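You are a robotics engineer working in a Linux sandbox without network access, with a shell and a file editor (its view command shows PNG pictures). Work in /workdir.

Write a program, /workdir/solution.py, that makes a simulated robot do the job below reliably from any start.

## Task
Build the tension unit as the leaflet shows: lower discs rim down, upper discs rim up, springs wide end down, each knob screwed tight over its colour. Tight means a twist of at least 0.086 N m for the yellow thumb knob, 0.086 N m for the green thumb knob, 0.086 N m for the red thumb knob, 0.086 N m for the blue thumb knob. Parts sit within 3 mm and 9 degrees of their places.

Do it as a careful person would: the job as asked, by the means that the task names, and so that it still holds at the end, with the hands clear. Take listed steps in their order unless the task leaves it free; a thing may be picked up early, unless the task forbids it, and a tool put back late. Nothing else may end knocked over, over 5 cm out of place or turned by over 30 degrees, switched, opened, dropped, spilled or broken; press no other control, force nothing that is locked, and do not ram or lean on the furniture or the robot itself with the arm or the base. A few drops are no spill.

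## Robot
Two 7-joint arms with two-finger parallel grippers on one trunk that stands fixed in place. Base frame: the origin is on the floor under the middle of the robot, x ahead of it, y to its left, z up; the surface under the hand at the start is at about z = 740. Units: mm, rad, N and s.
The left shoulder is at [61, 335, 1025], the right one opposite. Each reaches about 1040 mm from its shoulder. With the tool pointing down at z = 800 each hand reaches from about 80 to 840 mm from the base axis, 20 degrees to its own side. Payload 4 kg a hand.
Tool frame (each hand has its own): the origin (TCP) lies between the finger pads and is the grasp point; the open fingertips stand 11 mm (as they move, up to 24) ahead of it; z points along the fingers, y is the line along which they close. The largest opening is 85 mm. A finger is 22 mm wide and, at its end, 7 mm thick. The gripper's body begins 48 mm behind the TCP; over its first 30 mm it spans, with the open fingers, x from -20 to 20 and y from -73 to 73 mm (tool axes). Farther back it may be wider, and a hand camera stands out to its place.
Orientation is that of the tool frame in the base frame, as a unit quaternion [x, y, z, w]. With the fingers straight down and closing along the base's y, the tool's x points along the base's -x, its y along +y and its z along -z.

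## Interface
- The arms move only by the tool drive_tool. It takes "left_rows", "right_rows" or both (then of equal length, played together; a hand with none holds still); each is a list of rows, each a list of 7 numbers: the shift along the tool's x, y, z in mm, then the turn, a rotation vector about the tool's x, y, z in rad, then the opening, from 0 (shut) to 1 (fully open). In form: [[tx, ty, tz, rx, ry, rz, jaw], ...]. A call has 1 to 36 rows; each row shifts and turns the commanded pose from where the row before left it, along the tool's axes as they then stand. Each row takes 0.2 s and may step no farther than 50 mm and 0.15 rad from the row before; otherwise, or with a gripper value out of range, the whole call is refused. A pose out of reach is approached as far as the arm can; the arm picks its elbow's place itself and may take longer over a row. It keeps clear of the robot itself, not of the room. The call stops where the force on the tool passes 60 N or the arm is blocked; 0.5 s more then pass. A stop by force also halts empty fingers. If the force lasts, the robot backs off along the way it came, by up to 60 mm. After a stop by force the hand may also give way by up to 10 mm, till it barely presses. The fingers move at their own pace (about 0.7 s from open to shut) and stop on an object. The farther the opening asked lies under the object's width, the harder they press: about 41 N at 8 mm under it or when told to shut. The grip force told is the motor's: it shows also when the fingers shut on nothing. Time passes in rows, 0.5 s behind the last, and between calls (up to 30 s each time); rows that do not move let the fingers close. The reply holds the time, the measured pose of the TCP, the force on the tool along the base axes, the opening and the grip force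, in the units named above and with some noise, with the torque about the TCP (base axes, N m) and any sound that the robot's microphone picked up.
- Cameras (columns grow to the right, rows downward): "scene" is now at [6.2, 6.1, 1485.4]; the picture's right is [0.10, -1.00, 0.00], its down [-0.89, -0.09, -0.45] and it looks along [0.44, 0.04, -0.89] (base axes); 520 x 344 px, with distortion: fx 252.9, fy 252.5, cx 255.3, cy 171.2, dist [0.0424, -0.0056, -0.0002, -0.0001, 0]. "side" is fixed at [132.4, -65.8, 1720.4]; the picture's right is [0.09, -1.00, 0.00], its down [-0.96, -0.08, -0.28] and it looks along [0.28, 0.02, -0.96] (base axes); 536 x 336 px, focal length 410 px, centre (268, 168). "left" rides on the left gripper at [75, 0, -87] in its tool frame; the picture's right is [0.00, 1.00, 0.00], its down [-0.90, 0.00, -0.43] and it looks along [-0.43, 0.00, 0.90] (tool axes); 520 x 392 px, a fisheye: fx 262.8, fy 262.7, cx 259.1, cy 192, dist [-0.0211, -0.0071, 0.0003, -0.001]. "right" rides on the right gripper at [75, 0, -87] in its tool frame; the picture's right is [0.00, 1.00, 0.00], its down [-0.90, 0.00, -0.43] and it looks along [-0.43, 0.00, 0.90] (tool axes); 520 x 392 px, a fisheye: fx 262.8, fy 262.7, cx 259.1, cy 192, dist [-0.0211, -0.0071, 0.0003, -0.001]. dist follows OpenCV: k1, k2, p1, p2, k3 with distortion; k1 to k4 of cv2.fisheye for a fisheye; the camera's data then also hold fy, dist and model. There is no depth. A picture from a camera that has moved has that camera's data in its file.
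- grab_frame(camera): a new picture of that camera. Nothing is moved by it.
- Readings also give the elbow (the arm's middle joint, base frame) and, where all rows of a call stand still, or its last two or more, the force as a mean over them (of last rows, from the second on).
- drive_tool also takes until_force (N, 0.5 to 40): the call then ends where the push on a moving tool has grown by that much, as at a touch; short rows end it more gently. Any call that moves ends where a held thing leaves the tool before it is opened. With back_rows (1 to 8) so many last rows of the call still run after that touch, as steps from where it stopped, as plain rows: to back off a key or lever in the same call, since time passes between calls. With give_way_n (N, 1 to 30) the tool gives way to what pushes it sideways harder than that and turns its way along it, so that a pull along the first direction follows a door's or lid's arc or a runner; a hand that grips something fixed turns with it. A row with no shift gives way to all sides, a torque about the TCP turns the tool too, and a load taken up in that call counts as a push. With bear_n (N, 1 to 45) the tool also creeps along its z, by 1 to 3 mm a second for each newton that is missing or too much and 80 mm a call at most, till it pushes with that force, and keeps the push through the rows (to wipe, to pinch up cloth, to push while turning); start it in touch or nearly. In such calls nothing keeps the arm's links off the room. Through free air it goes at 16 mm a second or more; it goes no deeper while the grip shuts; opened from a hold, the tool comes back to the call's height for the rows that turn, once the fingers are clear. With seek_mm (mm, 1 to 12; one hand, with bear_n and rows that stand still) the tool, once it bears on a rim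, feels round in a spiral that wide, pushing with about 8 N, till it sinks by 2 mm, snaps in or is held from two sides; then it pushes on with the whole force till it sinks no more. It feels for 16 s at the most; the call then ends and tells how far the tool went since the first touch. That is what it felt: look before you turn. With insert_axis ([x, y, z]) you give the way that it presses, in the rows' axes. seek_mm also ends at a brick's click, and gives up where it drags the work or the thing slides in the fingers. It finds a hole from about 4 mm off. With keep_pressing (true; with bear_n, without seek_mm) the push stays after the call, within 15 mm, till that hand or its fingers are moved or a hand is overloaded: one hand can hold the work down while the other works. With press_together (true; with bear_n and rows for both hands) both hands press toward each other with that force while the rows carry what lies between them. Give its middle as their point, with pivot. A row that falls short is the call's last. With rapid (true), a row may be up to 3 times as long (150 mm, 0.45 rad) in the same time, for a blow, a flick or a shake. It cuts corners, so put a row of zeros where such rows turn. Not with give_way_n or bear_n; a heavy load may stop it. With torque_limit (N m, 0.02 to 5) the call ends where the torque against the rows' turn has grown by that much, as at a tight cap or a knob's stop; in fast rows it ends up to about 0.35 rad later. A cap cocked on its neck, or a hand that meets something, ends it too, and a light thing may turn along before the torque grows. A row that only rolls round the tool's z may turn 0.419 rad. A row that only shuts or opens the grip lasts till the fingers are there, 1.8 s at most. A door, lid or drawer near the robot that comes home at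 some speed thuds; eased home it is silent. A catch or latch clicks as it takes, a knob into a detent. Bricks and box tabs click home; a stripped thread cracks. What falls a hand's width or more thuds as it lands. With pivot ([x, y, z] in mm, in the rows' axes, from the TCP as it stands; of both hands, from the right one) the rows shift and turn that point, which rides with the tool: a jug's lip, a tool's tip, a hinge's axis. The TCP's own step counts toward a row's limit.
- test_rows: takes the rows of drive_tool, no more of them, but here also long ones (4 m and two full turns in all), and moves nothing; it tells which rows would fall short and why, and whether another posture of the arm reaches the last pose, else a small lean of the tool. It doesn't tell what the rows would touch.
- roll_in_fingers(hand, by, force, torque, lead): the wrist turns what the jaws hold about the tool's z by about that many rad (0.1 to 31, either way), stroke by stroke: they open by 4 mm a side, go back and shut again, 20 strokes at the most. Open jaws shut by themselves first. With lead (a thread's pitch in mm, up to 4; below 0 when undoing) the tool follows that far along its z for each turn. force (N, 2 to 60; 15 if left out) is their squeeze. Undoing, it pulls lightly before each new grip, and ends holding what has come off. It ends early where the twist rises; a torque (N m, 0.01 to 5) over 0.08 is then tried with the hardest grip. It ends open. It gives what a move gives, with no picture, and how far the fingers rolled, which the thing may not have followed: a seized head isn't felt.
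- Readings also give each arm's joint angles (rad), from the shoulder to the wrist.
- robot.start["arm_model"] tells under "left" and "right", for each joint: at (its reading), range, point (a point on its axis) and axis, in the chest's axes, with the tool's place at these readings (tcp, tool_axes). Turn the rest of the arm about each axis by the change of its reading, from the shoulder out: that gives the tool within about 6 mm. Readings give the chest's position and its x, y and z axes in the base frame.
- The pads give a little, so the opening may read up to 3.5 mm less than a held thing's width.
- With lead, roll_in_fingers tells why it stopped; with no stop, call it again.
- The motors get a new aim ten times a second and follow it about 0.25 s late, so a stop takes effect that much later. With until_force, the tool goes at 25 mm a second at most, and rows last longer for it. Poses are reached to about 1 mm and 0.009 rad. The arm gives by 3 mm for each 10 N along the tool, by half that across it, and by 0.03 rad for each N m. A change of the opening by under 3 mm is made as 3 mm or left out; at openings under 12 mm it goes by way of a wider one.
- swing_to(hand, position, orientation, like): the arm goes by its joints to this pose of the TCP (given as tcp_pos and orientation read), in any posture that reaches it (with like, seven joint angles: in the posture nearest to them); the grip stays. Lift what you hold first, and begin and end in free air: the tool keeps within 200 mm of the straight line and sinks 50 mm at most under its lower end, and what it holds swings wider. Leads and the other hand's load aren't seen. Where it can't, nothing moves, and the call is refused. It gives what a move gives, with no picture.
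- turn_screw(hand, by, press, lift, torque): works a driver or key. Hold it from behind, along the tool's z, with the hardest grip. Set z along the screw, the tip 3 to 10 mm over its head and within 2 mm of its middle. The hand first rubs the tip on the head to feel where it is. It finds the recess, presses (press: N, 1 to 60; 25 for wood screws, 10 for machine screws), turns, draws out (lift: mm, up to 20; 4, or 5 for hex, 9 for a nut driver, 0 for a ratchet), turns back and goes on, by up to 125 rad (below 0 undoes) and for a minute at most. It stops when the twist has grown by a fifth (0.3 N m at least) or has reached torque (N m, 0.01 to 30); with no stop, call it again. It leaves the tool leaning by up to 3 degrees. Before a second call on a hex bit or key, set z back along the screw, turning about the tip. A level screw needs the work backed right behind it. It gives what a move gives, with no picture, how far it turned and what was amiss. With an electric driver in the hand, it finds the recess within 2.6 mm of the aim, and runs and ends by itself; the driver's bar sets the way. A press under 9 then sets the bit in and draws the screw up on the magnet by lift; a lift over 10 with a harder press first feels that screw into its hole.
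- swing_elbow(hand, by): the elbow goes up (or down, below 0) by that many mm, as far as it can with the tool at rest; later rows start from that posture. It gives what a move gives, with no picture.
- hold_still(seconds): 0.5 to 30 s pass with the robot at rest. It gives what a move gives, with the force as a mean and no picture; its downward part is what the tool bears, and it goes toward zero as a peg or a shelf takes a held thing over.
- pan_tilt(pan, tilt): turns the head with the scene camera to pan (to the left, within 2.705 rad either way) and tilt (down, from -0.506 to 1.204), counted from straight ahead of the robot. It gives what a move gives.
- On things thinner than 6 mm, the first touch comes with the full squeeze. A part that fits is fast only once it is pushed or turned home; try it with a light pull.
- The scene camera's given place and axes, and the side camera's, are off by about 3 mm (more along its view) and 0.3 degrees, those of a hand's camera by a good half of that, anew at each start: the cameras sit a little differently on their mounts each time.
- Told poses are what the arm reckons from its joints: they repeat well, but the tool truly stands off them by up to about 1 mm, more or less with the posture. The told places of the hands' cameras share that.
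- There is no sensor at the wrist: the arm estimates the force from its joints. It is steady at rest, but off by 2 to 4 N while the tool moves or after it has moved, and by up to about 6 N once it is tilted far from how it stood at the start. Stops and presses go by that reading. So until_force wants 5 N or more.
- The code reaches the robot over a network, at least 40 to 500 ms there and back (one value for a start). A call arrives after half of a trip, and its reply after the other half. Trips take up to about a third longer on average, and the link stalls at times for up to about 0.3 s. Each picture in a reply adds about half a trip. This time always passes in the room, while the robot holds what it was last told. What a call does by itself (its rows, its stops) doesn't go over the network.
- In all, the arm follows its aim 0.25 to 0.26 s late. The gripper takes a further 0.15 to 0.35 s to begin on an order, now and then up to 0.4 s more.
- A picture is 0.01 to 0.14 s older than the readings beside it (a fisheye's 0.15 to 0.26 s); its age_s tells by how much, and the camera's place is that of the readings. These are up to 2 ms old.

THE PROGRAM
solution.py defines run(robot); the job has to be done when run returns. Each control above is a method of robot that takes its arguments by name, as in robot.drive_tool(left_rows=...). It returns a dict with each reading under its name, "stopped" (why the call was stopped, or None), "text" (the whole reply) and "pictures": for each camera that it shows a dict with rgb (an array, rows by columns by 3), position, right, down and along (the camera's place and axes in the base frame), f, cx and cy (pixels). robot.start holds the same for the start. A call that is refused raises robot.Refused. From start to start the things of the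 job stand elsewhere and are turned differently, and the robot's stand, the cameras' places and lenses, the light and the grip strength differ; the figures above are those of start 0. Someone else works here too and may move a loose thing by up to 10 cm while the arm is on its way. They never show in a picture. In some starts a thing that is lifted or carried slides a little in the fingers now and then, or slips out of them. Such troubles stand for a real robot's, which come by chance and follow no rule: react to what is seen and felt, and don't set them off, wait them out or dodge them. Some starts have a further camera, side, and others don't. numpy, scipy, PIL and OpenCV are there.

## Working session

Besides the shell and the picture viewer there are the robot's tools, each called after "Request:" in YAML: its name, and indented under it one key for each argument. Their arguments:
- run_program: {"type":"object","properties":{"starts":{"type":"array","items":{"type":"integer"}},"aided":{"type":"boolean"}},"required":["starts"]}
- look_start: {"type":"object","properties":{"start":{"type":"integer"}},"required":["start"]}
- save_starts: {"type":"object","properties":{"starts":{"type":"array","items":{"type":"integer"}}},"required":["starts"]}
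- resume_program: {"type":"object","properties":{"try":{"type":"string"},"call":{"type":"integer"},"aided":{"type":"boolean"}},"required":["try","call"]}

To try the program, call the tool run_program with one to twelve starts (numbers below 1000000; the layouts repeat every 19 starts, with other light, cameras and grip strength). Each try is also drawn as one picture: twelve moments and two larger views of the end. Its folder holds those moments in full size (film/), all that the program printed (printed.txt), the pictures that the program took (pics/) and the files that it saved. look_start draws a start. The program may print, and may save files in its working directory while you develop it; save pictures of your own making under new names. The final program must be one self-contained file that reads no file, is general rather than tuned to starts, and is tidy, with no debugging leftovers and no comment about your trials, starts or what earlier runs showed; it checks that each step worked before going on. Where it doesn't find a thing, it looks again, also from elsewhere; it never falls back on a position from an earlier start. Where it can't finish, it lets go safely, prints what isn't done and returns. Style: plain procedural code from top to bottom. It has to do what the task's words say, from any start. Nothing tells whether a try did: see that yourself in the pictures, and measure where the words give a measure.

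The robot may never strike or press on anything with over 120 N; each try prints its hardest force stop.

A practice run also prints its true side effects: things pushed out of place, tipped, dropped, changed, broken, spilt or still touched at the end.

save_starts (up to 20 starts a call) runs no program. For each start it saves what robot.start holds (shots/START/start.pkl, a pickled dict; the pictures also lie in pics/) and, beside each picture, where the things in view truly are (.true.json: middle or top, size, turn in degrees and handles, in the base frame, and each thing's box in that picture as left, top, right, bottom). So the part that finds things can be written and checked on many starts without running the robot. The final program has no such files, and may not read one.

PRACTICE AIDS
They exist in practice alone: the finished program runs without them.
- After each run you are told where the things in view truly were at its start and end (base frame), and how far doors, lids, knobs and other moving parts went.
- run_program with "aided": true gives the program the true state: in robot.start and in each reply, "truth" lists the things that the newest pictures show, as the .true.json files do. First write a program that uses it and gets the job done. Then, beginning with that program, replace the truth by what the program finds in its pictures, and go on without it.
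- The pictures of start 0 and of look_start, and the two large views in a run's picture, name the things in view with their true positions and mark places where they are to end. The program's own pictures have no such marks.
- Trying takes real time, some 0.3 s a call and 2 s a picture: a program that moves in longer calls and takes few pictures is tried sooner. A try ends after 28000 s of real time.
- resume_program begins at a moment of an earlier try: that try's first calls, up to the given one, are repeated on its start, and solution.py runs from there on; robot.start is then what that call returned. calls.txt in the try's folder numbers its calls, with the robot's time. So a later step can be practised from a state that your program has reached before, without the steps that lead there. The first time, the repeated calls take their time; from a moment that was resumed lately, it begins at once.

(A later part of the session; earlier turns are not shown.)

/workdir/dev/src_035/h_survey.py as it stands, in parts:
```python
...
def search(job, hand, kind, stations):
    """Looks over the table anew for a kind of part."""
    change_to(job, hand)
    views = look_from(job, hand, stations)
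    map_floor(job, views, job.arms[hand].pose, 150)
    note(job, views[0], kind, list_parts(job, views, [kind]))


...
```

```bash
cd /workdir; grep " drive r" runs/036_start40/printed.txt | sed 's/.*#\([0-9]*\) t=.* r n=[0-9]* *\({[^}]*}\)\? *\(\[[^]]*\]\) yaw \([-0-9.]*\).* q \(\[[^]]*\]\).*/\1 \3 \4 \5/' | head -50; cat > solution.py <<'E'
import numpy as np
from scipy.spatial.transform import Rotation
def run(robot):
    print(robot.start['text'])
    print(robot.start.get('arm_model'))
    R = Rotation.from_quat(robot.start['right_orientation']).as_matrix()
    rows = [[*(np.array([5, 40, 0.]) @ R), 0, 0, 0, 0]] * 4
    print(robot.test_rows(right_rows=rows)['text'])
    print(robot.drive_tool(right_rows=rows)['text'])
    for by in (-100, -100):
        print(robot.swing_elbow(hand='right', by=by)['text'])
    robot.grab_frame(camera='scene')
E
```

```text
2 [454.9, -33.4, 906.1] -1.120 [1.63 1.58 1.08 1.51 0.55]
4 [456.6, -32.7, 905.5] -1.068 [1.69 1.59 1.04 1.45 0.63]
6 [457.4, -20.3, 897.4] -0.784 [1.59 1.64 1.18 1.48 0.81]
8 [431.6, -21.5, 921.9] -0.388 [1.62 1.67 1.06 1.45 1.2 ]
10 [469.3, -203.1, 979.8] 0.108 [1.35 1.68 1.02 1.71 1.99]
12 [374.0, -182.4, 980.6] 0.247 [1.22 1.93 0.91 1.64 1.86]
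14 [290.1, -589.5, 1009.4] -1.442 [1.13 1.86 0.9  1.76 1.42]
124 [399.9, -161.6, 853.2] -0.184 [1.59 2.04 1.13 1.35 1.39]
126 [335.5, -150.5, 853.4] -0.176 [1.55 2.2  1.1  1.27 1.2 ]
128 [334.6, -149.1, 796.7] -1.613 [ 1.98  2.25  1.13  0.87 -0.16]
129 [335.0, -148.5, 774.1] -1.613 [ 2.04  2.26  1.23  0.84 -0.23]
130 [335.0, -148.6, 774.2] -1.613 [ 2.04  2.26  1.23  0.83 -0.23]
131 [352.1, -57.3, 806.1] -0.851 [1.63 2.02 1.29 1.37 0.39]
132 [353.6, -56.9, 806.2] -0.845 [1.64 2.02 1.28 1.36 0.4 ]
133 [354.4, -56.0, 806.0] -0.845 [1.65 2.01 1.28 1.36 0.41]
134 [407.9, -48.1, 796.6] -0.439 [1.64 1.87 1.33 1.42 0.95]
135 [407.9, -42.2, 795.5] -0.399 [1.64 1.86 1.34 1.43 0.99]
136 [415.6, -39.3, 795.2] -0.358 [1.66 1.83 1.32 1.4  1.07]
137 [415.6, -39.3, 795.2] -0.358 [1.66 1.83 1.32 1.4  1.06]
138 [287.8, -589.4, 1010.3] -1.442 [1.13 1.87 0.89 1.75 1.44]
142 [447.7, -124.5, 854.2] 0.392 [1.53 1.85 1.22 1.51 2.  ]
144 [387.4, -149.9, 854.3] 0.392 [1.49 2.06 1.19 1.46 1.85]
146 [387.0, -148.6, 796.9] -1.422 [1.9  2.11 1.17 1.03 0.13]
147 [386.6, -148.4, 773.8] -1.422 [1.95 2.12 1.24 1.   0.09]
148 [386.6, -148.4, 773.9] -1.431 [1.95 2.12 1.24 0.99 0.08]
149 [387.9, -47.1, 806.2] -0.660 [1.66 1.91 1.28 1.37 0.7 ]
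150 [382.0, -48.4, 806.9] -0.662 [1.66 1.93 1.28 1.37 0.68]
151 [373.4, -65.8, 765.9] 0.507 [1.64 2.01 1.42 1.43 1.77]
152 [374.7, -67.1, 765.7] 0.590 [1.63 2.01 1.42 1.43 1.85]
153 [374.7, -67.1, 765.8] 0.590 [1.63 2.01 1.42 1.43 1.85]
154 [361.1, -47.5, 854.3] 0.582 [1.66 1.93 1.11 1.32 1.95]
156 [374.0, -67.7, 853.9] 0.582 [1.65 1.95 1.12 1.32 2.  ]
158 [375.0, -67.5, 795.5] 0.582 [1.75 1.99 1.25 1.25 1.94]
159 [374.5, -67.3, 765.8] 0.582 [1.81 2.01 1.32 1.22 1.9 ]
160 [374.5, -67.3, 766.0] 0.582 [1.81 2.01 1.32 1.22 1.9 ]
161 [376.4, -48.9, 806.2] 0.582 [1.61 1.94 1.31 1.43 1.89]
162 [374.1, -49.8, 806.4] 0.582 [1.63 1.95 1.29 1.4  1.89]
163 [374.7, -49.0, 805.6] 0.580 [1.63 1.95 1.3  1.4  1.89]
164 [374.9, -49.1, 805.8] 0.582 [1.63 1.95 1.3  1.4  1.88]
165 [381.6, -40.7, 854.5] 0.582 [1.58 1.87 1.19 1.44 1.96]
167 [382.0, -40.4, 854.1] 0.568 [1.59 1.87 1.18 1.42 1.95]
169 [388.3, -38.3, 855.1] 0.499 [1.6  1.85 1.18 1.42 1.91]
171 [415.4, -28.1, 856.7] 0.358 [1.54 1.92 1.37 1.45 1.66]
172 [415.3, -28.1, 856.9] 0.360 [1.54 1.92 1.37 1.45 1.66]
173 [419.9, -25.4, 857.1] 0.394 [1.63 1.88 1.29 1.36 1.76]
175 [375.3, -50.3, 853.4] 0.616 [1.58 1.91 1.18 1.43 1.98]
177 [375.9, -50.6, 795.9] 0.607 [1.64 1.96 1.32 1.4  1.91]
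178 [376.1, -50.7, 796.2] 0.607 [1.64 1.96 1.32 1.4  1.91]
179 [376.1, -50.7, 796.2] 0.607 [1.64 1.96 1.32 1.4  1.91]
180 [428.1, -90.5, 854.4] 0.202 [1.59 1.84 1.18 1.44 1.76]
```

Request:
resume_program:
  try: "036_start40"
  call: 131

```text
start 40: the program ran to its end; ended at 273 s after 5 calls; force stops 0; side effects: tu spring0 is still touched; picture: runs/037_start40/film.png
truly, at the start (base frame, mm): eyelet bar middle [334.0, 74.0, 750.0], turned 95.0 degrees; tension disc middle [365.0, 249.0, 758.0], turned 102.0 degrees; tension disc middle [355.0, 298.0, 761.0], turned 102.0 degrees; tension spring middle [336.0, -149.0, 757.0], turned -89.0 degrees; tension disc middle [416.0, 259.0, 758.0], turned 102.0 degrees; tension disc middle [406.0, 308.0, 761.0], turned 102.0 degrees; tension spring middle [388.0, -148.0, 757.0], turned -89.0 degrees; tension disc middle [467.0, 270.0, 758.0], turned 102.0 degrees; tension disc middle [457.0, 319.0, 761.0], turned 102.0 degrees; tension spring middle [440.0, -147.0, 757.0], turned -89.0 degrees; tension disc middle [518.0, 280.0, 758.0], turned 102.0 degrees; tension disc middle [508.0, 329.0, 761.0], turned 102.0 degrees; tension spring middle [492.0, -146.0, 757.0], turned -89.0 degrees; yellow thumb knob middle [449.0, -189.0, 757.0], turned -130.0 degrees; green thumb knob middle [300.0, -67.0, 749.0], turned 98.0 degrees; red thumb knob middle [534.0, -54.0, 749.0], turned -70.0 degrees
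truly, at the end (base frame, mm): eyelet bar middle [495.0, 41.0, 778.0], turned 90.0 degrees; tension disc middle [466.0, 118.0, 775.0], turned -7.0 degrees; tension disc middle [468.0, 118.0, 780.0], turned -5.0 degrees; tension spring middle [355.0, -57.0, 789.0], turned -45.0 degrees; tension disc middle [467.0, 66.0, 775.0], turned 104.0 degrees; tension disc middle [467.0, 66.0, 780.0], turned -4.0 degrees; tension spring middle [388.0, -148.0, 757.0], turned -89.0 degrees; tension disc middle [467.0, 14.0, 775.0], turned -10.0 degrees; tension disc middle [467.0, 14.0, 780.0], turned -9.0 degrees; tension spring middle [440.0, -147.0, 757.0], turned -89.0 degrees; tension disc middle [468.0, -38.0, 775.0], turned 103.0 degrees; tension disc middle [467.0, -38.0, 780.0], turned -6.0 degrees; tension spring middle [492.0, -146.0, 757.0], turned -89.0 degrees; yellow thumb knob middle [449.0, -189.0, 757.0], turned -130.0 degrees; green thumb knob middle [300.0, -67.0, 749.0], turned 98.0 degrees; red thumb knob middle [534.0, -54.0, 749.0], turned -70.0 degrees
.001]
left_wrist_force: [1.5, 0.6, 0.0]
left_ft_torque: [-0.02, 0.17, -0.05]
left_opening: 32.3
left_grip_force: 0.1
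left_joint angles: [-1.428, 0.195, -0.689, 1.81, 0.134, 1.185, 2.396]
left_elbow: [64.1, 408.0, 1438.0]
right_tcp_pos: [353.4, -56.8, 806.2]
right_orientation: [0.414, 0.91, 0.001, 0.002]
right_wrist_force: [-0.2, 0.3, -0.2]
right_ft_torque: [-0.1, -0.04, 0.13]
right_opening: 14.0
right_grip_force: 44.6
right_joint angles: [3.061, -1.216, 1.648, 2.018, 1.281, 1.354, 0.394]
right_elbow: [451.9, -349.0, 1177.0]
right hand out of reach, approached as far as the arm can: row 1 (row 1: joint 1 at its end (1 is at the shoulder); short by 39.0 mm and 0.0 rad)
right joints allow a turn about the tool's z of: [3.491, -2.618]
chest position: [0.1, -0.0, 1025.0]
chest axes: [[1.0, 0.0, 0.0], [0.0, 1.0, 0.0], [0.0, 0.0, 1.0]]
head pan, tilt: [0.405, 0.977]
t: 272.4
left_tcp_pos: [291.5, 589.9, 1011.0]
left_orientation: [-0.66, 0.751, 0.001, -0.001]
left_wrist_force: [1.6, 0.6, 0.0]
left_ft_torque: [-0.01, 0.18, -0.05]
left_opening: 32.3
left_grip_force: 0.1
left_joint angles: [-1.428, 0.195, -0.689, 1.81, 0.134, 1.185, 2.396]
left_elbow: [64.1, 408.0, 1438.0]
right_tcp_pos: [353.2, -56.8, 806.1]
right_orientation: [0.414, 0.91, 0.001, 0.002]
right_wrist_force: [-0.1, 0.4, -0.7]
right_ft_torque: [-0.01, -0.03, 0.13]
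right_opening: 14.0
right_grip_force: 44.4
right_joint angles: [3.063, -1.286, 1.576, 2.018, 1.318, 1.445, 0.367]
right_elbow: [461.9, -349.9, 1149.0]
right hand out of reach, approached as far as the arm can: row 1
chest position: [0.1, -0.0, 1025.0]
chest axes: [[1.0, 0.0, 0.0], [0.0, 1.0, 0.0], [0.0, 0.0, 1.0]]
head pan, tilt: [0.405, 0.977]
t: 273.3
left_tcp_pos: [291.5, 589.9, 1011.0]
left_orientation: [-0.66, 0.751, 0.001, -0.001]
left_wrist_force: [1.7, 0.6, -0.1]
left_ft_torque: [-0.02, 0.2, -0.03]
left_opening: 32.3
left_grip_force: 0.0
left_joint angles: [-1.428, 0.195, -0.689, 1.81, 0.134, 1.185, 2.396]
left_elbow: [64.1, 408.0, 1438.0]
right_tcp_pos: [353.4, -56.9, 806.2]
right_orientation: [0.414, 0.91, 0.001, 0.002]
right_wrist_force: [-0.1, 0.4, -0.6]
right_ft_torque: [0.0, -0.04, 0.14]
right_opening: 14.0
right_grip_force: 44.5
right_joint angles: [3.063, -1.286, 1.576, 2.018, 1.318, 1.443, 0.367]
right_elbow: [461.9, -349.9, 1149.0]
right hand out of reach, approached as far as the arm can: row 1
chest position: [0.1, -0.0, 1025.0]
chest axes: [[1.0, 0.0, 0.0], [0.0, 1.0, 0.0], [0.0, 0.0, 1.0]]
head pan, tilt: [0.405, 0.977]
```

```bash
cd /workdir; python - <<'E'
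import pickle,re,glob,numpy as np
np.set_printoptions(suppress=True,precision=2,linewidth=200)
s=pickle.load(open(glob.glob('shots/*/start.pkl')[0],'rb'))
for h in ('left','right'):
    print(h); m=s['arm_model'][h]
    print(m)
for f in sorted(glob.glob('shots/*/start.pkl'),key=lambda f:int(f.split('/')[1])):
    s=pickle.load(open(f,'rb')); print(f.split('/')[1],*[str(np.array(s[h+k])) for h in ('left','right') for k in ('_tcp_pos','_joint angles')])
for r in sorted(glob.glob('runs/023*')+glob.glob('runs/036*')+glob.glob('runs/03[034]*')):
    Q={'l':[],'r':[]};Pk={'l':[],'r':[]}
    for l in open(r+'/printed.txt'):
        m=re.search(r'drive ([lr]) n=.*?\[([-\d., ]+)\] yaw.* q \[([^]]*)\]',l)
        if m:
            p=eval('['+m[2]+']'); q=[float(v) for v in m[3].split()]
            (Pk if abs(p[1])>570 else Q)[m[1]].append(q[0])
    print(r[5:],*['%s work %.1f..%.1f park %s'%(h,min(Q[h]),max(Q[h]),np.round(Pk[h][:7],1)) for h in 'lr'])
E
```

```text
left
{'at': [0.51574, 0.44698, 1.13953, 1.39155, -0.40352, 1.55352, -2.55185], 'range': [[-3.05433, 3.05433], [-2.19911, 2.19911], [-3.05433, 3.05433], [0.03491, 2.53073], [-3.05433, 3.05433], [-2.04204, 2.04204], [-3.05433, 3.05433]], 'point': [[60.0, 330.0, -128.4], [62.7, 334.7, 0.0], [144.9, 295.4, 189.7], [227.2, 245.6, 376.9], [403.6, 356.8, 370.9], [491.7, 415.6, 369.1], [491.8, 415.5, 201.6]], 'axis': [[0.0, 0.0, -1.0], [0.4932, 0.8699, 0.0], [0.376, -0.2132, 0.9017], [-0.5065, 0.7676, 0.3927], [0.8305, 0.5567, -0.017], [-0.5568, 0.8306, 0.0001], [0.0002, 0.0003, -1.0]], 'slides': [False, False, False, False, False, False, False], 'tcp': [491.8, 415.5, 59.6], 'tool_axes': [[-1.0, -0.0008, -0.0002], [-0.0008, 1.0, 0.0003], [0.0002, 0.0003, -1.0]]}
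right
{'at': [0.69516, 0.30735, -0.08884, 1.43833, 0.02793, 1.39749, 2.35724], 'range': [[-3.05433, 3.05433], [-2.19911, 2.19911], [-3.05433, 3.05433], [0.03491, 2.53073], [-3.05433, 3.05433], [-2.04204, 2.04204], [-3.05433, 3.05433]], 'point': [[60.0, -330.0, -128.4], [63.4, -334.1, 0.0], [116.4, -298.2, 200.5], [160.8, -252.9, 401.2], [301.6, -103.4, 365.4], [375.3, -29.5, 347.0], [375.2, -29.5, 179.6]], 'axis': [[0.0, 0.0, 1.0], [-0.6405, 0.7679, 0.0], [-0.2324, -0.1938, -0.9531], [-0.703, 0.7107, 0.0269], [-0.697, -0.6959, 0.1729], [-0.7067, 0.7076, -0.0006], [-0.0001, 0.0008, 1.0]], 'slides': [False, False, False, False, False, False, False], 'tcp': [375.2, -29.6, 37.5], 'tool_axes': [[-1.0, -0.0005, -0.0001], [-0.0005, 1.0, -0.0008], [0.0001, -0.0008, -1.0]]}
0 [ 446.7  108.2 1076.7] [ 0.22  0.36 -0.45  1.35  0.15  1.46  2.48] [ 455.7 -296.9 1055.1] [-0.79  0.62 -1.5   1.55  0.62  1.54  2.42]
1 [ 435.3  148.4 1052.2] [ 0.13  0.3  -0.43  1.51  0.13  1.36  2.57] [ 447.9 -308.2 1068.6] [-0.84  0.6  -1.52  1.54  0.6   1.56  2.46]
2 [ 530.1  119.2 1018.5] [ 0.08  0.59 -0.62  1.24  0.33  1.41  2.47] [ 517.9 -382.8 1013.6] [ 0.54  0.53  1.07  1.5  -0.47  1.38 -2.58]
3 [ 491.6  415.8 1084.4] [ 0.52  0.45  1.14  1.39 -0.4   1.55 -2.55] [ 375.3  -29.8 1062.3] [ 0.69  0.31 -0.09  1.44  0.03  1.4   2.36]
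4 [ 449.2   98.2 1047.4] [ 0.2   0.4  -0.51  1.41  0.19  1.39  2.43] [ 474.9 -264.7 1067.1] [-0.63  0.6  -1.38  1.45  0.59  1.56  2.42]
5 [ 433.9  153.8 1104.6] [ 0.1   0.27 -0.47  1.38  0.12  1.52  2.58] [ 478.4 -258.3 1060.2] [-0.54  0.49 -1.13  1.46  0.44  1.47  2.56]
6 [ 463.9  283.4 1072. ] [-0.65  0.44 -1.15  1.48  0.4   1.48  2.63] [ 509.6 -188.3 1040.1] [-0.18  0.52 -0.81  1.35  0.37  1.43  2.52]
7 [ 429.8  164.1 1083.5] [-0.05  0.28 -0.64  1.46  0.17  1.45  2.56] [ 517.3 -353.9 1024.1] [-0.74  0.68 -1.27  1.44  0.65  1.49  2.63]
8 [ 510.5  185.8 1007.3] [-0.11  0.51 -0.68  1.43  0.33  1.32  2.56] [ 477.5 -259.3 1005.1] [-0.59  0.61 -1.24  1.59  0.58  1.37  2.42]
9 [ 530.5  256.7 1003.3] [-0.49  0.74 -1.26  1.42  0.7   1.48  2.4 ] [ 432.8 -153.4 1090. ] [-0.1   0.33 -0.77  1.42  0.23  1.48  2.48]
10 [ 471.4  270.9 1084.1] [-0.15  0.28 -0.4   1.44  0.11  1.45  2.9 ] [ 500.6 -212.2 1038. ] [-0.31  0.52 -0.95  1.41  0.42  1.42  2.51]
11 [ 496.   222.4 1054.9] [-0.04  0.37 -0.41  1.4   0.15  1.4   2.77] [ 491.2 -233.  1046.2] [-0.46  0.56 -1.15  1.44  0.51  1.47  2.46]
12 [ 521.   153.7 1015.7] [ 0.07  0.51 -0.48  1.33  0.23  1.35  2.59] [ 517.2 -354.2 1009.8] [ 0.54  0.48  0.92  1.52 -0.39  1.33 -2.72]
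13 [ 501.2  210.1 1031.4] [-0.28  0.51 -0.87  1.42  0.39  1.39  2.54] [ 416.8 -195.1 1078.9] [-0.42  0.32 -1.05  1.54  0.28  1.44  2.49]
14 [ 515.8  170.  1026.9] [-0.07  0.52 -0.69  1.34  0.33  1.39  2.53] [ 494.8 -224.2 1003.8] [-0.37  0.55 -0.98  1.52  0.46  1.33  2.49]
15 [ 504.1  389.4 1071.6] [ 0.57  0.48  1.15  1.4  -0.43  1.53 -2.59] [ 536.6  -83.5 1018.2] [ 0.26  0.61 -0.41  1.16  0.23  1.42  2.5 ]
16 [ 411.4  205.1 1111.4] [ 0.04  0.16 -0.36  1.48  0.06  1.51  2.74] [ 440.3 -133.2 1051.9] [ 0.02  0.36 -0.66  1.48  0.22  1.38  2.46]
17 [ 434.6  149.5 1064.5] [ 0.06  0.3  -0.53  1.48  0.15  1.4   2.54] [ 436.8 -144.5 1094.8] [ 0.07  0.3  -0.55  1.39  0.16  1.49  2.53]
18 [ 438.2  137.6 1070.7] [ 0.07  0.33 -0.56  1.44  0.17  1.43  2.51] [ 404.4 -219.1 1106.1] [-0.68  0.45 -1.51  1.51  0.45  1.59  2.33]
023_start19 l work -0.7..-0.1 park [ 0.4 -0. ] r work -1.6..1.2 park [-0.1 -1.9]
023_start20 l work -1.1..-0.3 park [-0.2 -0.8] r work -1.5..1.1 park [-1.1 -1.9]
023_start21 l work -1.2..1.3 park [-0.   0.3] r work -0.9..1.2 park [-0.  -1.8]
023_start22 l work -1.2..1.4 park [0.6 0.5 0.7] r work -0.4..-0.1 park [0.4]
023_start23 l work -1.5..1.4 park [-0.   1.2] r work -1.1..-0.6 park [-0.9]
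023_start24 l work -1.1..-0.1 park [-0.3 -1.1] r work -1.8..1.1 park [-1.5 -1.8]
023_start25 l work -1.7..1.2 park [-1.6  0.4] r work -1.5..1.1 park [ 0.2 -2. ]
023_start26 l work -0.8..0.1 park [ 0.1 -0.3 -0.4] r work -1.4..1.1 park [-0.8 -1.1 -1.7]
023_start27 l work -0.8..0.9 park [ 0.  -0.4  0.4  0.6  0.8] r work -0.8..0.0 park [-0.2 -0.3 -0.4 -0.4]
023_start28 l work -1.4..1.4 park [-0.7 -0.2] r work -1.1..-0.5 park [-0.6]
023_start29 l work -1.3..1.4 park [-0.  -0.8 -0.4] r work -1.0..-0.3 park [-0.2 -0.5]
023_start30 l work -1.3..1.5 park [0.1 0.8] r work -1.3..-0.6 park [-1.3]
030_start14 l work -1.7..0.5 park [-0.1 -1.6] r work -1.2..-0.5 park [-0.6 -0.5]
030_start16 l work -1.6..0.1 park [ 0.3 -0.3 -0.3 -0.9 -0.8 -0.7] r work -0.8..-0.3 park [0.]
030_start17 l work -1.7..0.3 park [ 0.1 -1.7 -1.5 -1.7] r work -0.7..0.3 park [0.  0.1 0.2]
030_start18 l work -1.2..0.5 park [ 0.1 -1.4] r work -1.3..1.1 park [-1.2  0.7]
033_start11 l work -1.7..-0.2 park [ 0.1 -1.9] r work -1.2..-0.6 park [-1.]
033_start14 l work -1.9..-0.0 park [-0.1 -2.  -2. ] r work -1.1..-0.5 park [-0.6 -0.6]
033_start3 l work -1.8..2.0 park [0.5 0.5 1.8] r work -0.1..0.2 park [0.6]
033_start8 l work -1.8..0.2 park [-0.2 -1.7 -1.8] r work -0.9..-0.5 park [-0.6 -0.7]
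034_start11 l work -1.9..-0.1 park [ 0.1 -1.9 -1.9] r work -1.2..-0.6 park [-0.9 -1.5]
034_start8 l work -1.9..-0.2 park [-0.2 -1.9] r work -0.9..-0.6 park [-0.6]
036_start33 l work -1.2..1.3 park [0.1 0.1] r work -1.1..-0.5 park [-0.8]
036_start40 l work -2.0..0.0 park [ 0.3 -0.7 -0.7 -1.8 -1.7 -1.9 -1.9] r work -3.0..2.1 park [1.1 1.1 1.1 1.4 1.4 1.3 1.4]
036_start41 l work -1.2..1.4 park [ 0.5  0.5 -0.4  0.2 -0.5  0.1  0.1] r work -0.6..-0.2 park [0.2]
036_start43 l work -1.1..1.2 park [0.1 0.2] r work -1.5..1.1 park [-0.5 -1.9]
036_start44 l work -1.3..1.3 park [0.1 0.3] r work -0.8..-0.2 park [0.]
036_start45 l work -1.2..1.3 park [0.2 1.3] r work -1.5..1.1 park [-0.4 -1.7]
036_start46 l work -0.8..1.0 park [ 0.2 -0.2  0.4  0.6  0.8] r work -0.8..-0.3 park [-0.4 -0.4 -0.3 -0.4]
036_start47 l work -1.4..1.4 park [-0.7 -0. ] r work -0.9..-0.4 park [-0.2]
036_start48 l work -1.2..1.4 park [-0.6  1.2] r work -0.8..-0.3 park [-0.2]
036_start49 l work -1.3..1.3 park [-0.2  0.4] r work -1.1..-0.5 park [-0.6]
036_start50 l work -0.9..-0.1 park [ 0.1 -0.5] r work -1.7..1.1 park [-1.  -1.8]
036_start51 l work -1.4..1.3 park [-0.4  1.2] r work -0.9..-0.3 park [-0.3]
```

```bash
cd /workdir; ls; ls src dev; wc -l src/*; cat src/a_head.py src/b_cam.py src/c_move.py
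```

```text
dev
ev.sh
fin.sh
lg.sh
mk.sh
pics
runs
shots
solution.py
src
start0
tr.py
v
dev:
base0.py
base1.py
bases.pkl
cal_015_start0.pkl
cal_015_start4.pkl
cal_015_start7.pkl
cal_016_start1.pkl
cal_016_start11.pkl
cal_016_start12.pkl
cal_016_start13.pkl
cal_016_start15.pkl
cal_016_start2.pkl
cal_016_start3.pkl
cal_016_start6.pkl
cal_016_start8.pkl
cal_017_start14.pkl
cal_017_start16.pkl
cal_017_start17.pkl
cal_017_start18.pkl
cal_023_start19.pkl
cal_023_start20.pkl
cal_023_start21.pkl
cal_023_start22.pkl
cal_023_start23.pkl
cal_023_start24.pkl
cal_023_start25.pkl
cal_023_start26.pkl
cal_023_start27.pkl
cal_023_start28.pkl
cal_023_start29.pkl
cal_023_start30.pkl
cal_030_start14.pkl
cal_030_start16.pkl
cal_030_start17.pkl
cal_030_start18.pkl
cal_033_start11.pkl
cal_033_start14.pkl
cal_033_start3.pkl
cal_033_start8.pkl
cal_034_start11.pkl
cal_034_start8.pkl
cal_035_start31.pkl
cal_035_start32.pkl
cal_035_start33.pkl
cal_035_start34.pkl
cal_035_start35.pkl
cal_035_start36.pkl
cal_035_start37.pkl
cal_035_start38.pkl
cal_035_start39.pkl
cal_035_start40.pkl
cal_035_start41.pkl
cal_035_start42.pkl
camt.py
collect1.py
core.py
cyc.py
d014.pkl
depths.py
e1.py
e2.py
e3.py
e4.py
e5.py
e6.py
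e7.py
ed.py
harness.py
job_015_start0.pkl
job_015_start4.pkl
job_015_start7.pkl
job_016_start1.pkl
job_016_start12.pkl
job_016_start15.pkl
job_016_start6.pkl
lib.py
mini.py
mont.py
names.py
sc1.py
sc2.py
sc3.py
sol_023.py
sol_035.py
springs.pkl
src_023
src_035
t1.py
t10.py
t11.py
t12.py
t13.py
t14.py
t15.py
t16.py
t17.py
t18.py
t19.py
t2.py
t20.py
t21.py
t22.py
t23.py
t24.py
t25.py
t26.py
t27.py
t28.py
t29.py
t3.py
t30.py
t31.py
t4.py
t40.py
t41.py
t42.py
t43.py
t44.py
t45.py
t46.py
t5.py
t50.py
t51.py
t52.py
t53.py
t54.py
t55.py
t6.py
t7.py
t8.py
t9.py

src:
a_head.py
b_cam.py
c_move.py
d_base.py
e_colour.py
f_find.py
g_fit.py
h_survey.py
i_plan.py
j_act.py
k_main.py
   64 src/a_head.py
   75 src/b_cam.py
  197 src/c_move.py
   74 src/d_base.py
   51 src/e_colour.py
   70 src/f_find.py
  120 src/g_fit.py
  184 src/h_survey.py
  213 src/i_plan.py
  283 src/j_act.py
  116 src/k_main.py
 1447 total
"""Builds the thread tension unit: eyelet bar, lower discs, upper discs, springs, thumb knobs.

Lengths are in mm and angles in rad, in the robot's base frame. A hand pose is the array
(x, y, z, yaw, lean x, lean y): the downward tool is turned by yaw about the vertical, then
its fingers are swung along the level vector lean.
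"""
from types import SimpleNamespace

import cv2
import numpy as np
from scipy.optimize import least_squares
from scipy.spatial.transform import Rotation

# The robot.
HANDS = ('left', 'right')
SIDE = {'left': 1, 'right': -1}
SHOULDER = {'left': np.array([61., 333., 1025.]), 'right': np.array([61., -333., 1025.])}
UPPER_ARM, FOREARM = 420.8, 314.3
WRIST = 309.5           # from the TCP back to the wrist's centre
REACH = 722.            # from the shoulder to the wrist's centre, with some bend left
TIP = 24.               # the nearly shut fingertips stand this far ahead of the TCP
FULL_OPENING = 85.
CAGE = 30.              # an opening that just goes round a disc
STEEP = .45             # a hand that leans farther needs a posture of the arm that suits it
CAMERA = np.array([75., 0., -87.])
CAMERA_AXES = np.array([[0., 1., 0.], [-.9, 0., -.43], [-.43, 0., .9]])
DOWN = np.diag([-1., 1., -1.])
UP = np.array([0., 0., 1.])

# The unit; heights are above the table.
NOMINAL_TABLE = 740.
TRAY, ON_PEG, PLATE, POST_TOP = 8., 20., 28., 64.5
POST_PITCH, RING_RADIUS, PINS_BEHIND = 52., 19.4, 29.
BAR_LENGTH, BAR_HOLE = 190., 52.
THREAD_PITCH, THREAD_TURNS = 1., 6.
HOME = 8.               # a part that sinks this near to its goal has gone over its post
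TWIST = .14             # N m, with a margin over what counts as tight
TAPER = .12             # of the springs and knobs
HOVER = 90.             # at this height the gripper and its load clear everything on the table
CELL = 2.               # of the maps of the table

# Per shape: its width and height, how far past its middle the fingertips reach, and the opening
# with which they come. A profile lists radii along the axis, from the wide end to the narrow one.
SHAPES = {
    'bar': SimpleNamespace(width=12., height=10., depth=3., jaw=26.),
    'disc': SimpleNamespace(width=24.6, height=5., depth=6., jaw=36., profile=((12.3, -1), (12.3, 1))),
    'spring': SimpleNamespace(width=15., height=18., depth=7., jaw=27., profile=((7., -8.7), (5., 8.7))),
    'knob': SimpleNamespace(width=25., height=18., depth=6.5, jaw=38., profile=((12.75, -9), (10.5, 9)))}
KNOBS = ('yellow', 'green', 'red', 'blue')
SHAPES.update({colour: SHAPES['knob'] for colour in KNOBS})
HUES = {'table': (-.155, -.1), 'bench': (-.11, .14), 'wood': (.21, -.34), 'metal': (.02, 0.),
        'yellow': (.08, -.74), 'green': (-.46, -.34), 'red': (.7, -.06), 'blue': (-.25, .42)}

# Where the hands take pictures: (ahead of the base, toward their own side, height, roll, pitch).
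CLOSE_STATIONS = [(-5, -15, 115, 2.2, 0), (0, 45, 150, 1., 0), (-15, 0, 115, .2, .35)]
PLATE_STATIONS = [(50, 75, 135, .3, 0), (20, 0, 135, .3, 0), (50, -75, 135, .5, 0)]
WIDE_STATIONS = {'left': [(0, 40, 240, .2, 0), (-20, 200, 240, .2, 0), (-110, 280, 240, .2, 0), (-110, 60, 240, .2, 0)],
                 'right': [(-100, 60, 240, .2, 0), (5, 240, 240, .2, 0), (-90, 220, 240, .2, 0)]}


class Failed(Exception):
    """A step did not work."""


# ---------------------------------------------------------------- cameras

def make_view(picture, mount=np.zeros(6)):
    """A picture with its camera; mount corrects the told place by a shift and a turn."""
    u, _, vt = np.linalg.svd(np.array([picture['right'], picture['down'], picture['along']], float))
    axes = u @ vt
    return SimpleNamespace(
        rgb=np.asarray(picture['rgb'], np.float32),
        origin=np.array(picture['position'], float) + mount[:3] @ axes,
        axes=Rotation.from_rotvec(mount[3:]).as_matrix() @ axes,
        focal=np.array([picture['f'], picture.get('fy', picture['f'])]),
        centre=np.array([picture['cx'], picture['cy']]),
        dist=np.array(picture.get('dist', np.zeros(5)), float),
        fisheye=picture.get('model') == 'fisheye')


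def project(view, points):
    """The pixels at which points appear."""
    q = (np.asarray(points, float) - view.origin) @ view.axes.T
    radius = np.hypot(q[..., 0], q[..., 1]) + 1e-9
    angle = np.minimum(np.arctan2(radius, q[..., 2]), 1.45)
    r = angle if view.fisheye else np.tan(np.minimum(angle, 1.1))
    k = view.dist
    bend = 1 + r ** 2 * (k[0] + r ** 2 * (k[1] + view.fisheye * r ** 2 * (k[2] + r ** 2 * k[3])))
    return view.centre + view.focal * q[..., :2] * (r * bend / radius)[..., None]


def rays(view, pixels):
    """The directions in which a hand camera's pixels look."""
    xy = (np.asarray(pixels, float) - view.centre) / view.focal
    radius = np.hypot(xy[..., 0], xy[..., 1]) + 1e-12
    t, k = radius, view.dist
    for _ in range(6):
        t = radius / (1 + t ** 2 * (k[0] + t ** 2 * (k[1] + t ** 2 * (k[2] + t ** 2 * k[3]))))
    return np.concatenate([xy * (np.sin(t) / radius)[..., None], np.cos(t)[..., None]], -1) @ view.axes


def on_level(view, pixels, z):
    """Where the rays of pixels meet the level z."""
    d = rays(view, pixels)
    return view.origin + d * ((z - view.origin[2]) / d[..., 2])[..., None]


def sample(image, pixels):
    """An image's values at a two-dimensional array of pixels; 0 outside of it."""
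    pixels = np.asarray(pixels, np.float32)
    return cv2.remap(image, pixels[..., 0], pixels[..., 1], cv2.INTER_LINEAR)


def level_grid(low, high, z, cell):
    """Points on the level z, with x along the rows and y along the columns."""
    x, y = np.meshgrid(np.arange(low[0], high[0], cell), np.arange(low[1], high[1], cell), indexing='ij')
    return np.stack([x, y, np.full_like(x, z)], -1)


def heading(angle):
    return np.stack([np.cos(angle), np.sin(angle), np.zeros_like(angle)], -1)


def ring_kernel(inner, outer, cell):
    n = int(outer / cell) + 1
    radius = np.hypot(*np.mgrid[-n:n + 1, -n:n + 1]) * cell
    kernel = ((radius >= inner) & (radius <= outer)).astype(np.float32)
    return kernel / kernel.sum()


def morph(image, operation, radius):
    """A morphological operation with a round kernel whose radius is in pixels."""
    return cv2.morphologyEx(image, operation, np.uint8(ring_kernel(0, radius, 1) > 0))


def saturation(rgb):
    return 1 - rgb.min(-1) / (rgb.max(-1) + 1e-3)


# ---------------------------------------------------------------- arms

def swing(lean):
    return Rotation.from_rotvec([lean[1], -lean[0], 0]).as_matrix()


def tool_axes(pose):
    c, s = np.cos(pose[3]), np.sin(pose[3])
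    return swing(pose[4:]) @ [[c, -s, 0], [s, c, 0], [0, 0, 1]] @ DOWN


def make_pose(point, yaw, pitch=0.):
    """A pose whose fingers are swung away from the hand camera's side by pitch."""
    return np.array([*point, yaw, pitch * np.cos(yaw), pitch * np.sin(yaw)], float)


def pitch_of(pose):
    return pose[4:] @ heading(pose[3])[:2]


def shifted(pose, by):
    return pose + [*by, 0, 0, 0]


def at_height(pose, z):
    return shifted(pose, (z - pose[2]) * UP)


def azimuth(hand, point):
    return np.arctan2(point[1] - SHOULDER[hand][1], point[0] - SHOULDER[hand][0])


def wrist_yaw(hand, point, roll):
    """The yaw with the wrist rolled that far (0 to 2 pi) from the end of its range."""
    return azimuth(hand, point) + SIDE[hand] * roll


def stretch(hand, pose):
    """How far the wrist's centre is from the shoulder."""
    return np.linalg.norm(pose[:3] - WRIST * tool_axes(pose)[:, 2] - SHOULDER[hand])


def within_reach(hand, pose):
    """The pose, leant outward until the arm reaches it; past a modest lean it is drawn in."""
    outward = heading(azimuth(hand, pose))
    while stretch(hand, pose) > REACH:
        upright = pose[4:] @ outward[:2] < .3
        pose = pose + np.r_[0, 0, 0, 0, .02 * outward[:2]] if upright else shifted(pose, -5 * outward)
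    return pose


def measured(job, hand):
    """The TCP's place and axes as last read."""
    return (np.array(job.reading[hand + '_tcp_pos'], float),
            Rotation.from_quat(job.reading[hand + '_orientation']).as_matrix())


def opening(job, hand):
    return job.reading[hand + '_opening']


def grip_force(job, hand):
    return job.reading[hand + '_grip_force']


def last_joint(job, hand):
    """The wrist's roll, counted clockwise from above."""
    return SIDE[hand] * job.reading[hand + '_joint angles'][6]


def assume_commanded(job, hand, place, axes):
    """Notes the pose from which a hand's next rows start."""
    arm = job.arms[hand]
    arm.place, arm.axes = place, axes
    fingers = axes[:, 2]
    lean = fingers[:2] / np.sinc(np.arccos(np.clip(-fingers[2], -1, 1)) / np.pi)
    across = swing(lean).T @ axes[:, 1]
    rough = wrist_yaw(hand, place, 2.8) - last_joint(job, hand)
    yaw = rough + (np.arctan2(-across[0], across[1]) - rough + np.pi) % (2 * np.pi) - np.pi
    arm.pose = np.r_[place, yaw, lean]


def drive(job, hand, rows, **options):
    """Plays rows of six numbers with the present jaw; returns why they stopped, if they did."""
    arm = job.arms[hand]
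    place, axes = arm.place, arm.axes
    rows = [[float(v) for v in row] + [arm.jaw / FULL_OPENING] for row in rows]
    for first in range(0, len(rows), 36):
        job.reading = job.robot.drive_tool(**{hand + '_rows': rows[first:first + 36]}, **options)
        if job.reading['stopped'] or 'bear_n' in options:
            assume_commanded(job, hand, *measured(job, hand))
            return job.reading['stopped']
    for row in rows:
        place, axes = place + axes @ row[:3], axes @ Rotation.from_rotvec(row[3:6]).as_matrix()
    assume_commanded(job, hand, place, axes)
    return None


def rows_through(arm, poses, step, turn):
    """Rows along straight lines through poses, with a still row at each corner."""
    rows, place, axes = [], arm.place, arm.axes
    for start, goal in zip([arm.pose, *poses], poses):
        change = goal - start
        count = int(np.ceil(max(np.linalg.norm(change[:3]) / step, np.linalg.norm(change[3:]) / turn)))
        if count or goal is poses[-1]:
            for pose in np.linspace(start, goal, max(count, 1) + 1)[1:]:
                turned = tool_axes(pose)
                rows.append([*(pose[:3] - place) @ axes, *Rotation.from_matrix(axes.T @ turned).as_rotvec()])
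                place, axes = pose[:3], turned
            rows.append([0] * 6)
    return rows[:-1]


def move(job, hand, *poses, jaw=None, step=45., rest=0, **options):
    """Moves through poses; returns whether the last one was reached."""
    arm = job.arms[hand]
    if jaw is not None:
        arm.jaw = jaw
    if drive(job, hand, rows_through(arm, poses, step, .125) + [[0] * 6] * rest, **options):
        return False
    place, axes = measured(job, hand)
    slack, turn = place - arm.place, Rotation.from_matrix(axes @ arm.axes.T).as_rotvec()
    reached = np.linalg.norm(slack) < 4 and np.linalg.norm(turn) < .04
    if np.linalg.norm(job.reading[hand + '_wrist_force']) < 7:
        trust = .35 if reached else 1.
        axes = Rotation.from_rotvec(trust * turn).as_matrix() @ arm.axes
        assume_commanded(job, hand, arm.place + trust * slack, axes)
    if reached:
        arm.pose = poses[-1]
    return reached


def set_jaw(job, hand, width):
    arm = job.arms[hand]
    arm.jaw, pose = width, arm.pose
    drive(job, hand, [[0] * 6])
    arm.pose = pose


def gripper_points(width):
    """Points on the outside of the fingers, the body, the wrist and the camera, in the tool's frame."""
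    half = width / 2
    slices = ((11, half + 1, TIP), (11, half + 7, TIP), (11, half + 10, 5), (13, half + 22, -15),
              (18, half + 36, -32), (20, 73, -48), (36, 55, -85))
    points = [(x * sx, y * sy, z) for x, y, z in slices for sx in (-1, 0, 1) for sy in (-1, 1)]
    spokes = heading(np.arange(12) * np.pi / 6)
    points += [53 * spoke + z * UP for spoke in spokes for z in (-82, -110, -150, -200, -260, -320)]
    points += [CAMERA + [x, y, z] for x, z in ((-18, 8), (20, 8), (30, -25)) for y in (-25, 25)]
    return np.array(points)


def lowest(pose):
    """The level of the gripper's lowest point."""
    return pose[2] + (gripper_points(40) @ tool_axes(pose)[2]).min()


def over(job, pose):
    """The pose, raised if need be so that the gripper clears everything on the table."""
    return shifted(pose, max(job.table + HOVER - lowest(pose), 0) * UP)


def way_to(job, hand, goal):
    """Poses that lead over everything to above a goal, and round the leaflets behind the base."""
    start, goal = over(job, job.arms[hand].pose), over(job, goal)
    way = [start, goal]
    if np.linalg.norm(goal[:2] - start[:2]) > 80 or abs(goal[3] - start[3]) > .5:
        way[1:1] = [shifted(pose, [min(job.base[0] + 5 - pose[0], 0), 0, 0]) for pose in way]
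    if np.linalg.norm(start[4:]) + np.linalg.norm(goal[4:]) > .5:
        way.insert(len(way) // 2, over(job, (way[len(way) // 2 - 1] + way[len(way) // 2]) / 2))
    return [within_reach(hand, pose) for pose in way]


def travel(job, hand, goal, **options):
    return move(job, hand, *way_to(job, hand, goal), **options)


def park(job, hand):
    """Lifts a hand and takes it to its own side, out of the other one's way."""
    place = np.array([290., SIDE[hand] * 590., job.table + 270])
    if np.linalg.norm(job.arms[hand].pose[:3] - place) > 20:
        travel(job, hand, make_pose(place, wrist_yaw(hand, place, .6)))


def other_hand(hand):
    return HANDS[1 - HANDS.index(hand)]


def change_to(job, hand):
    """Makes a hand the working one."""
    job.hand = hand
    park(job, other_hand(hand))


def take_picture(job, hand):
    return job.robot.grab_frame(camera=hand)['pictures'][hand]
```

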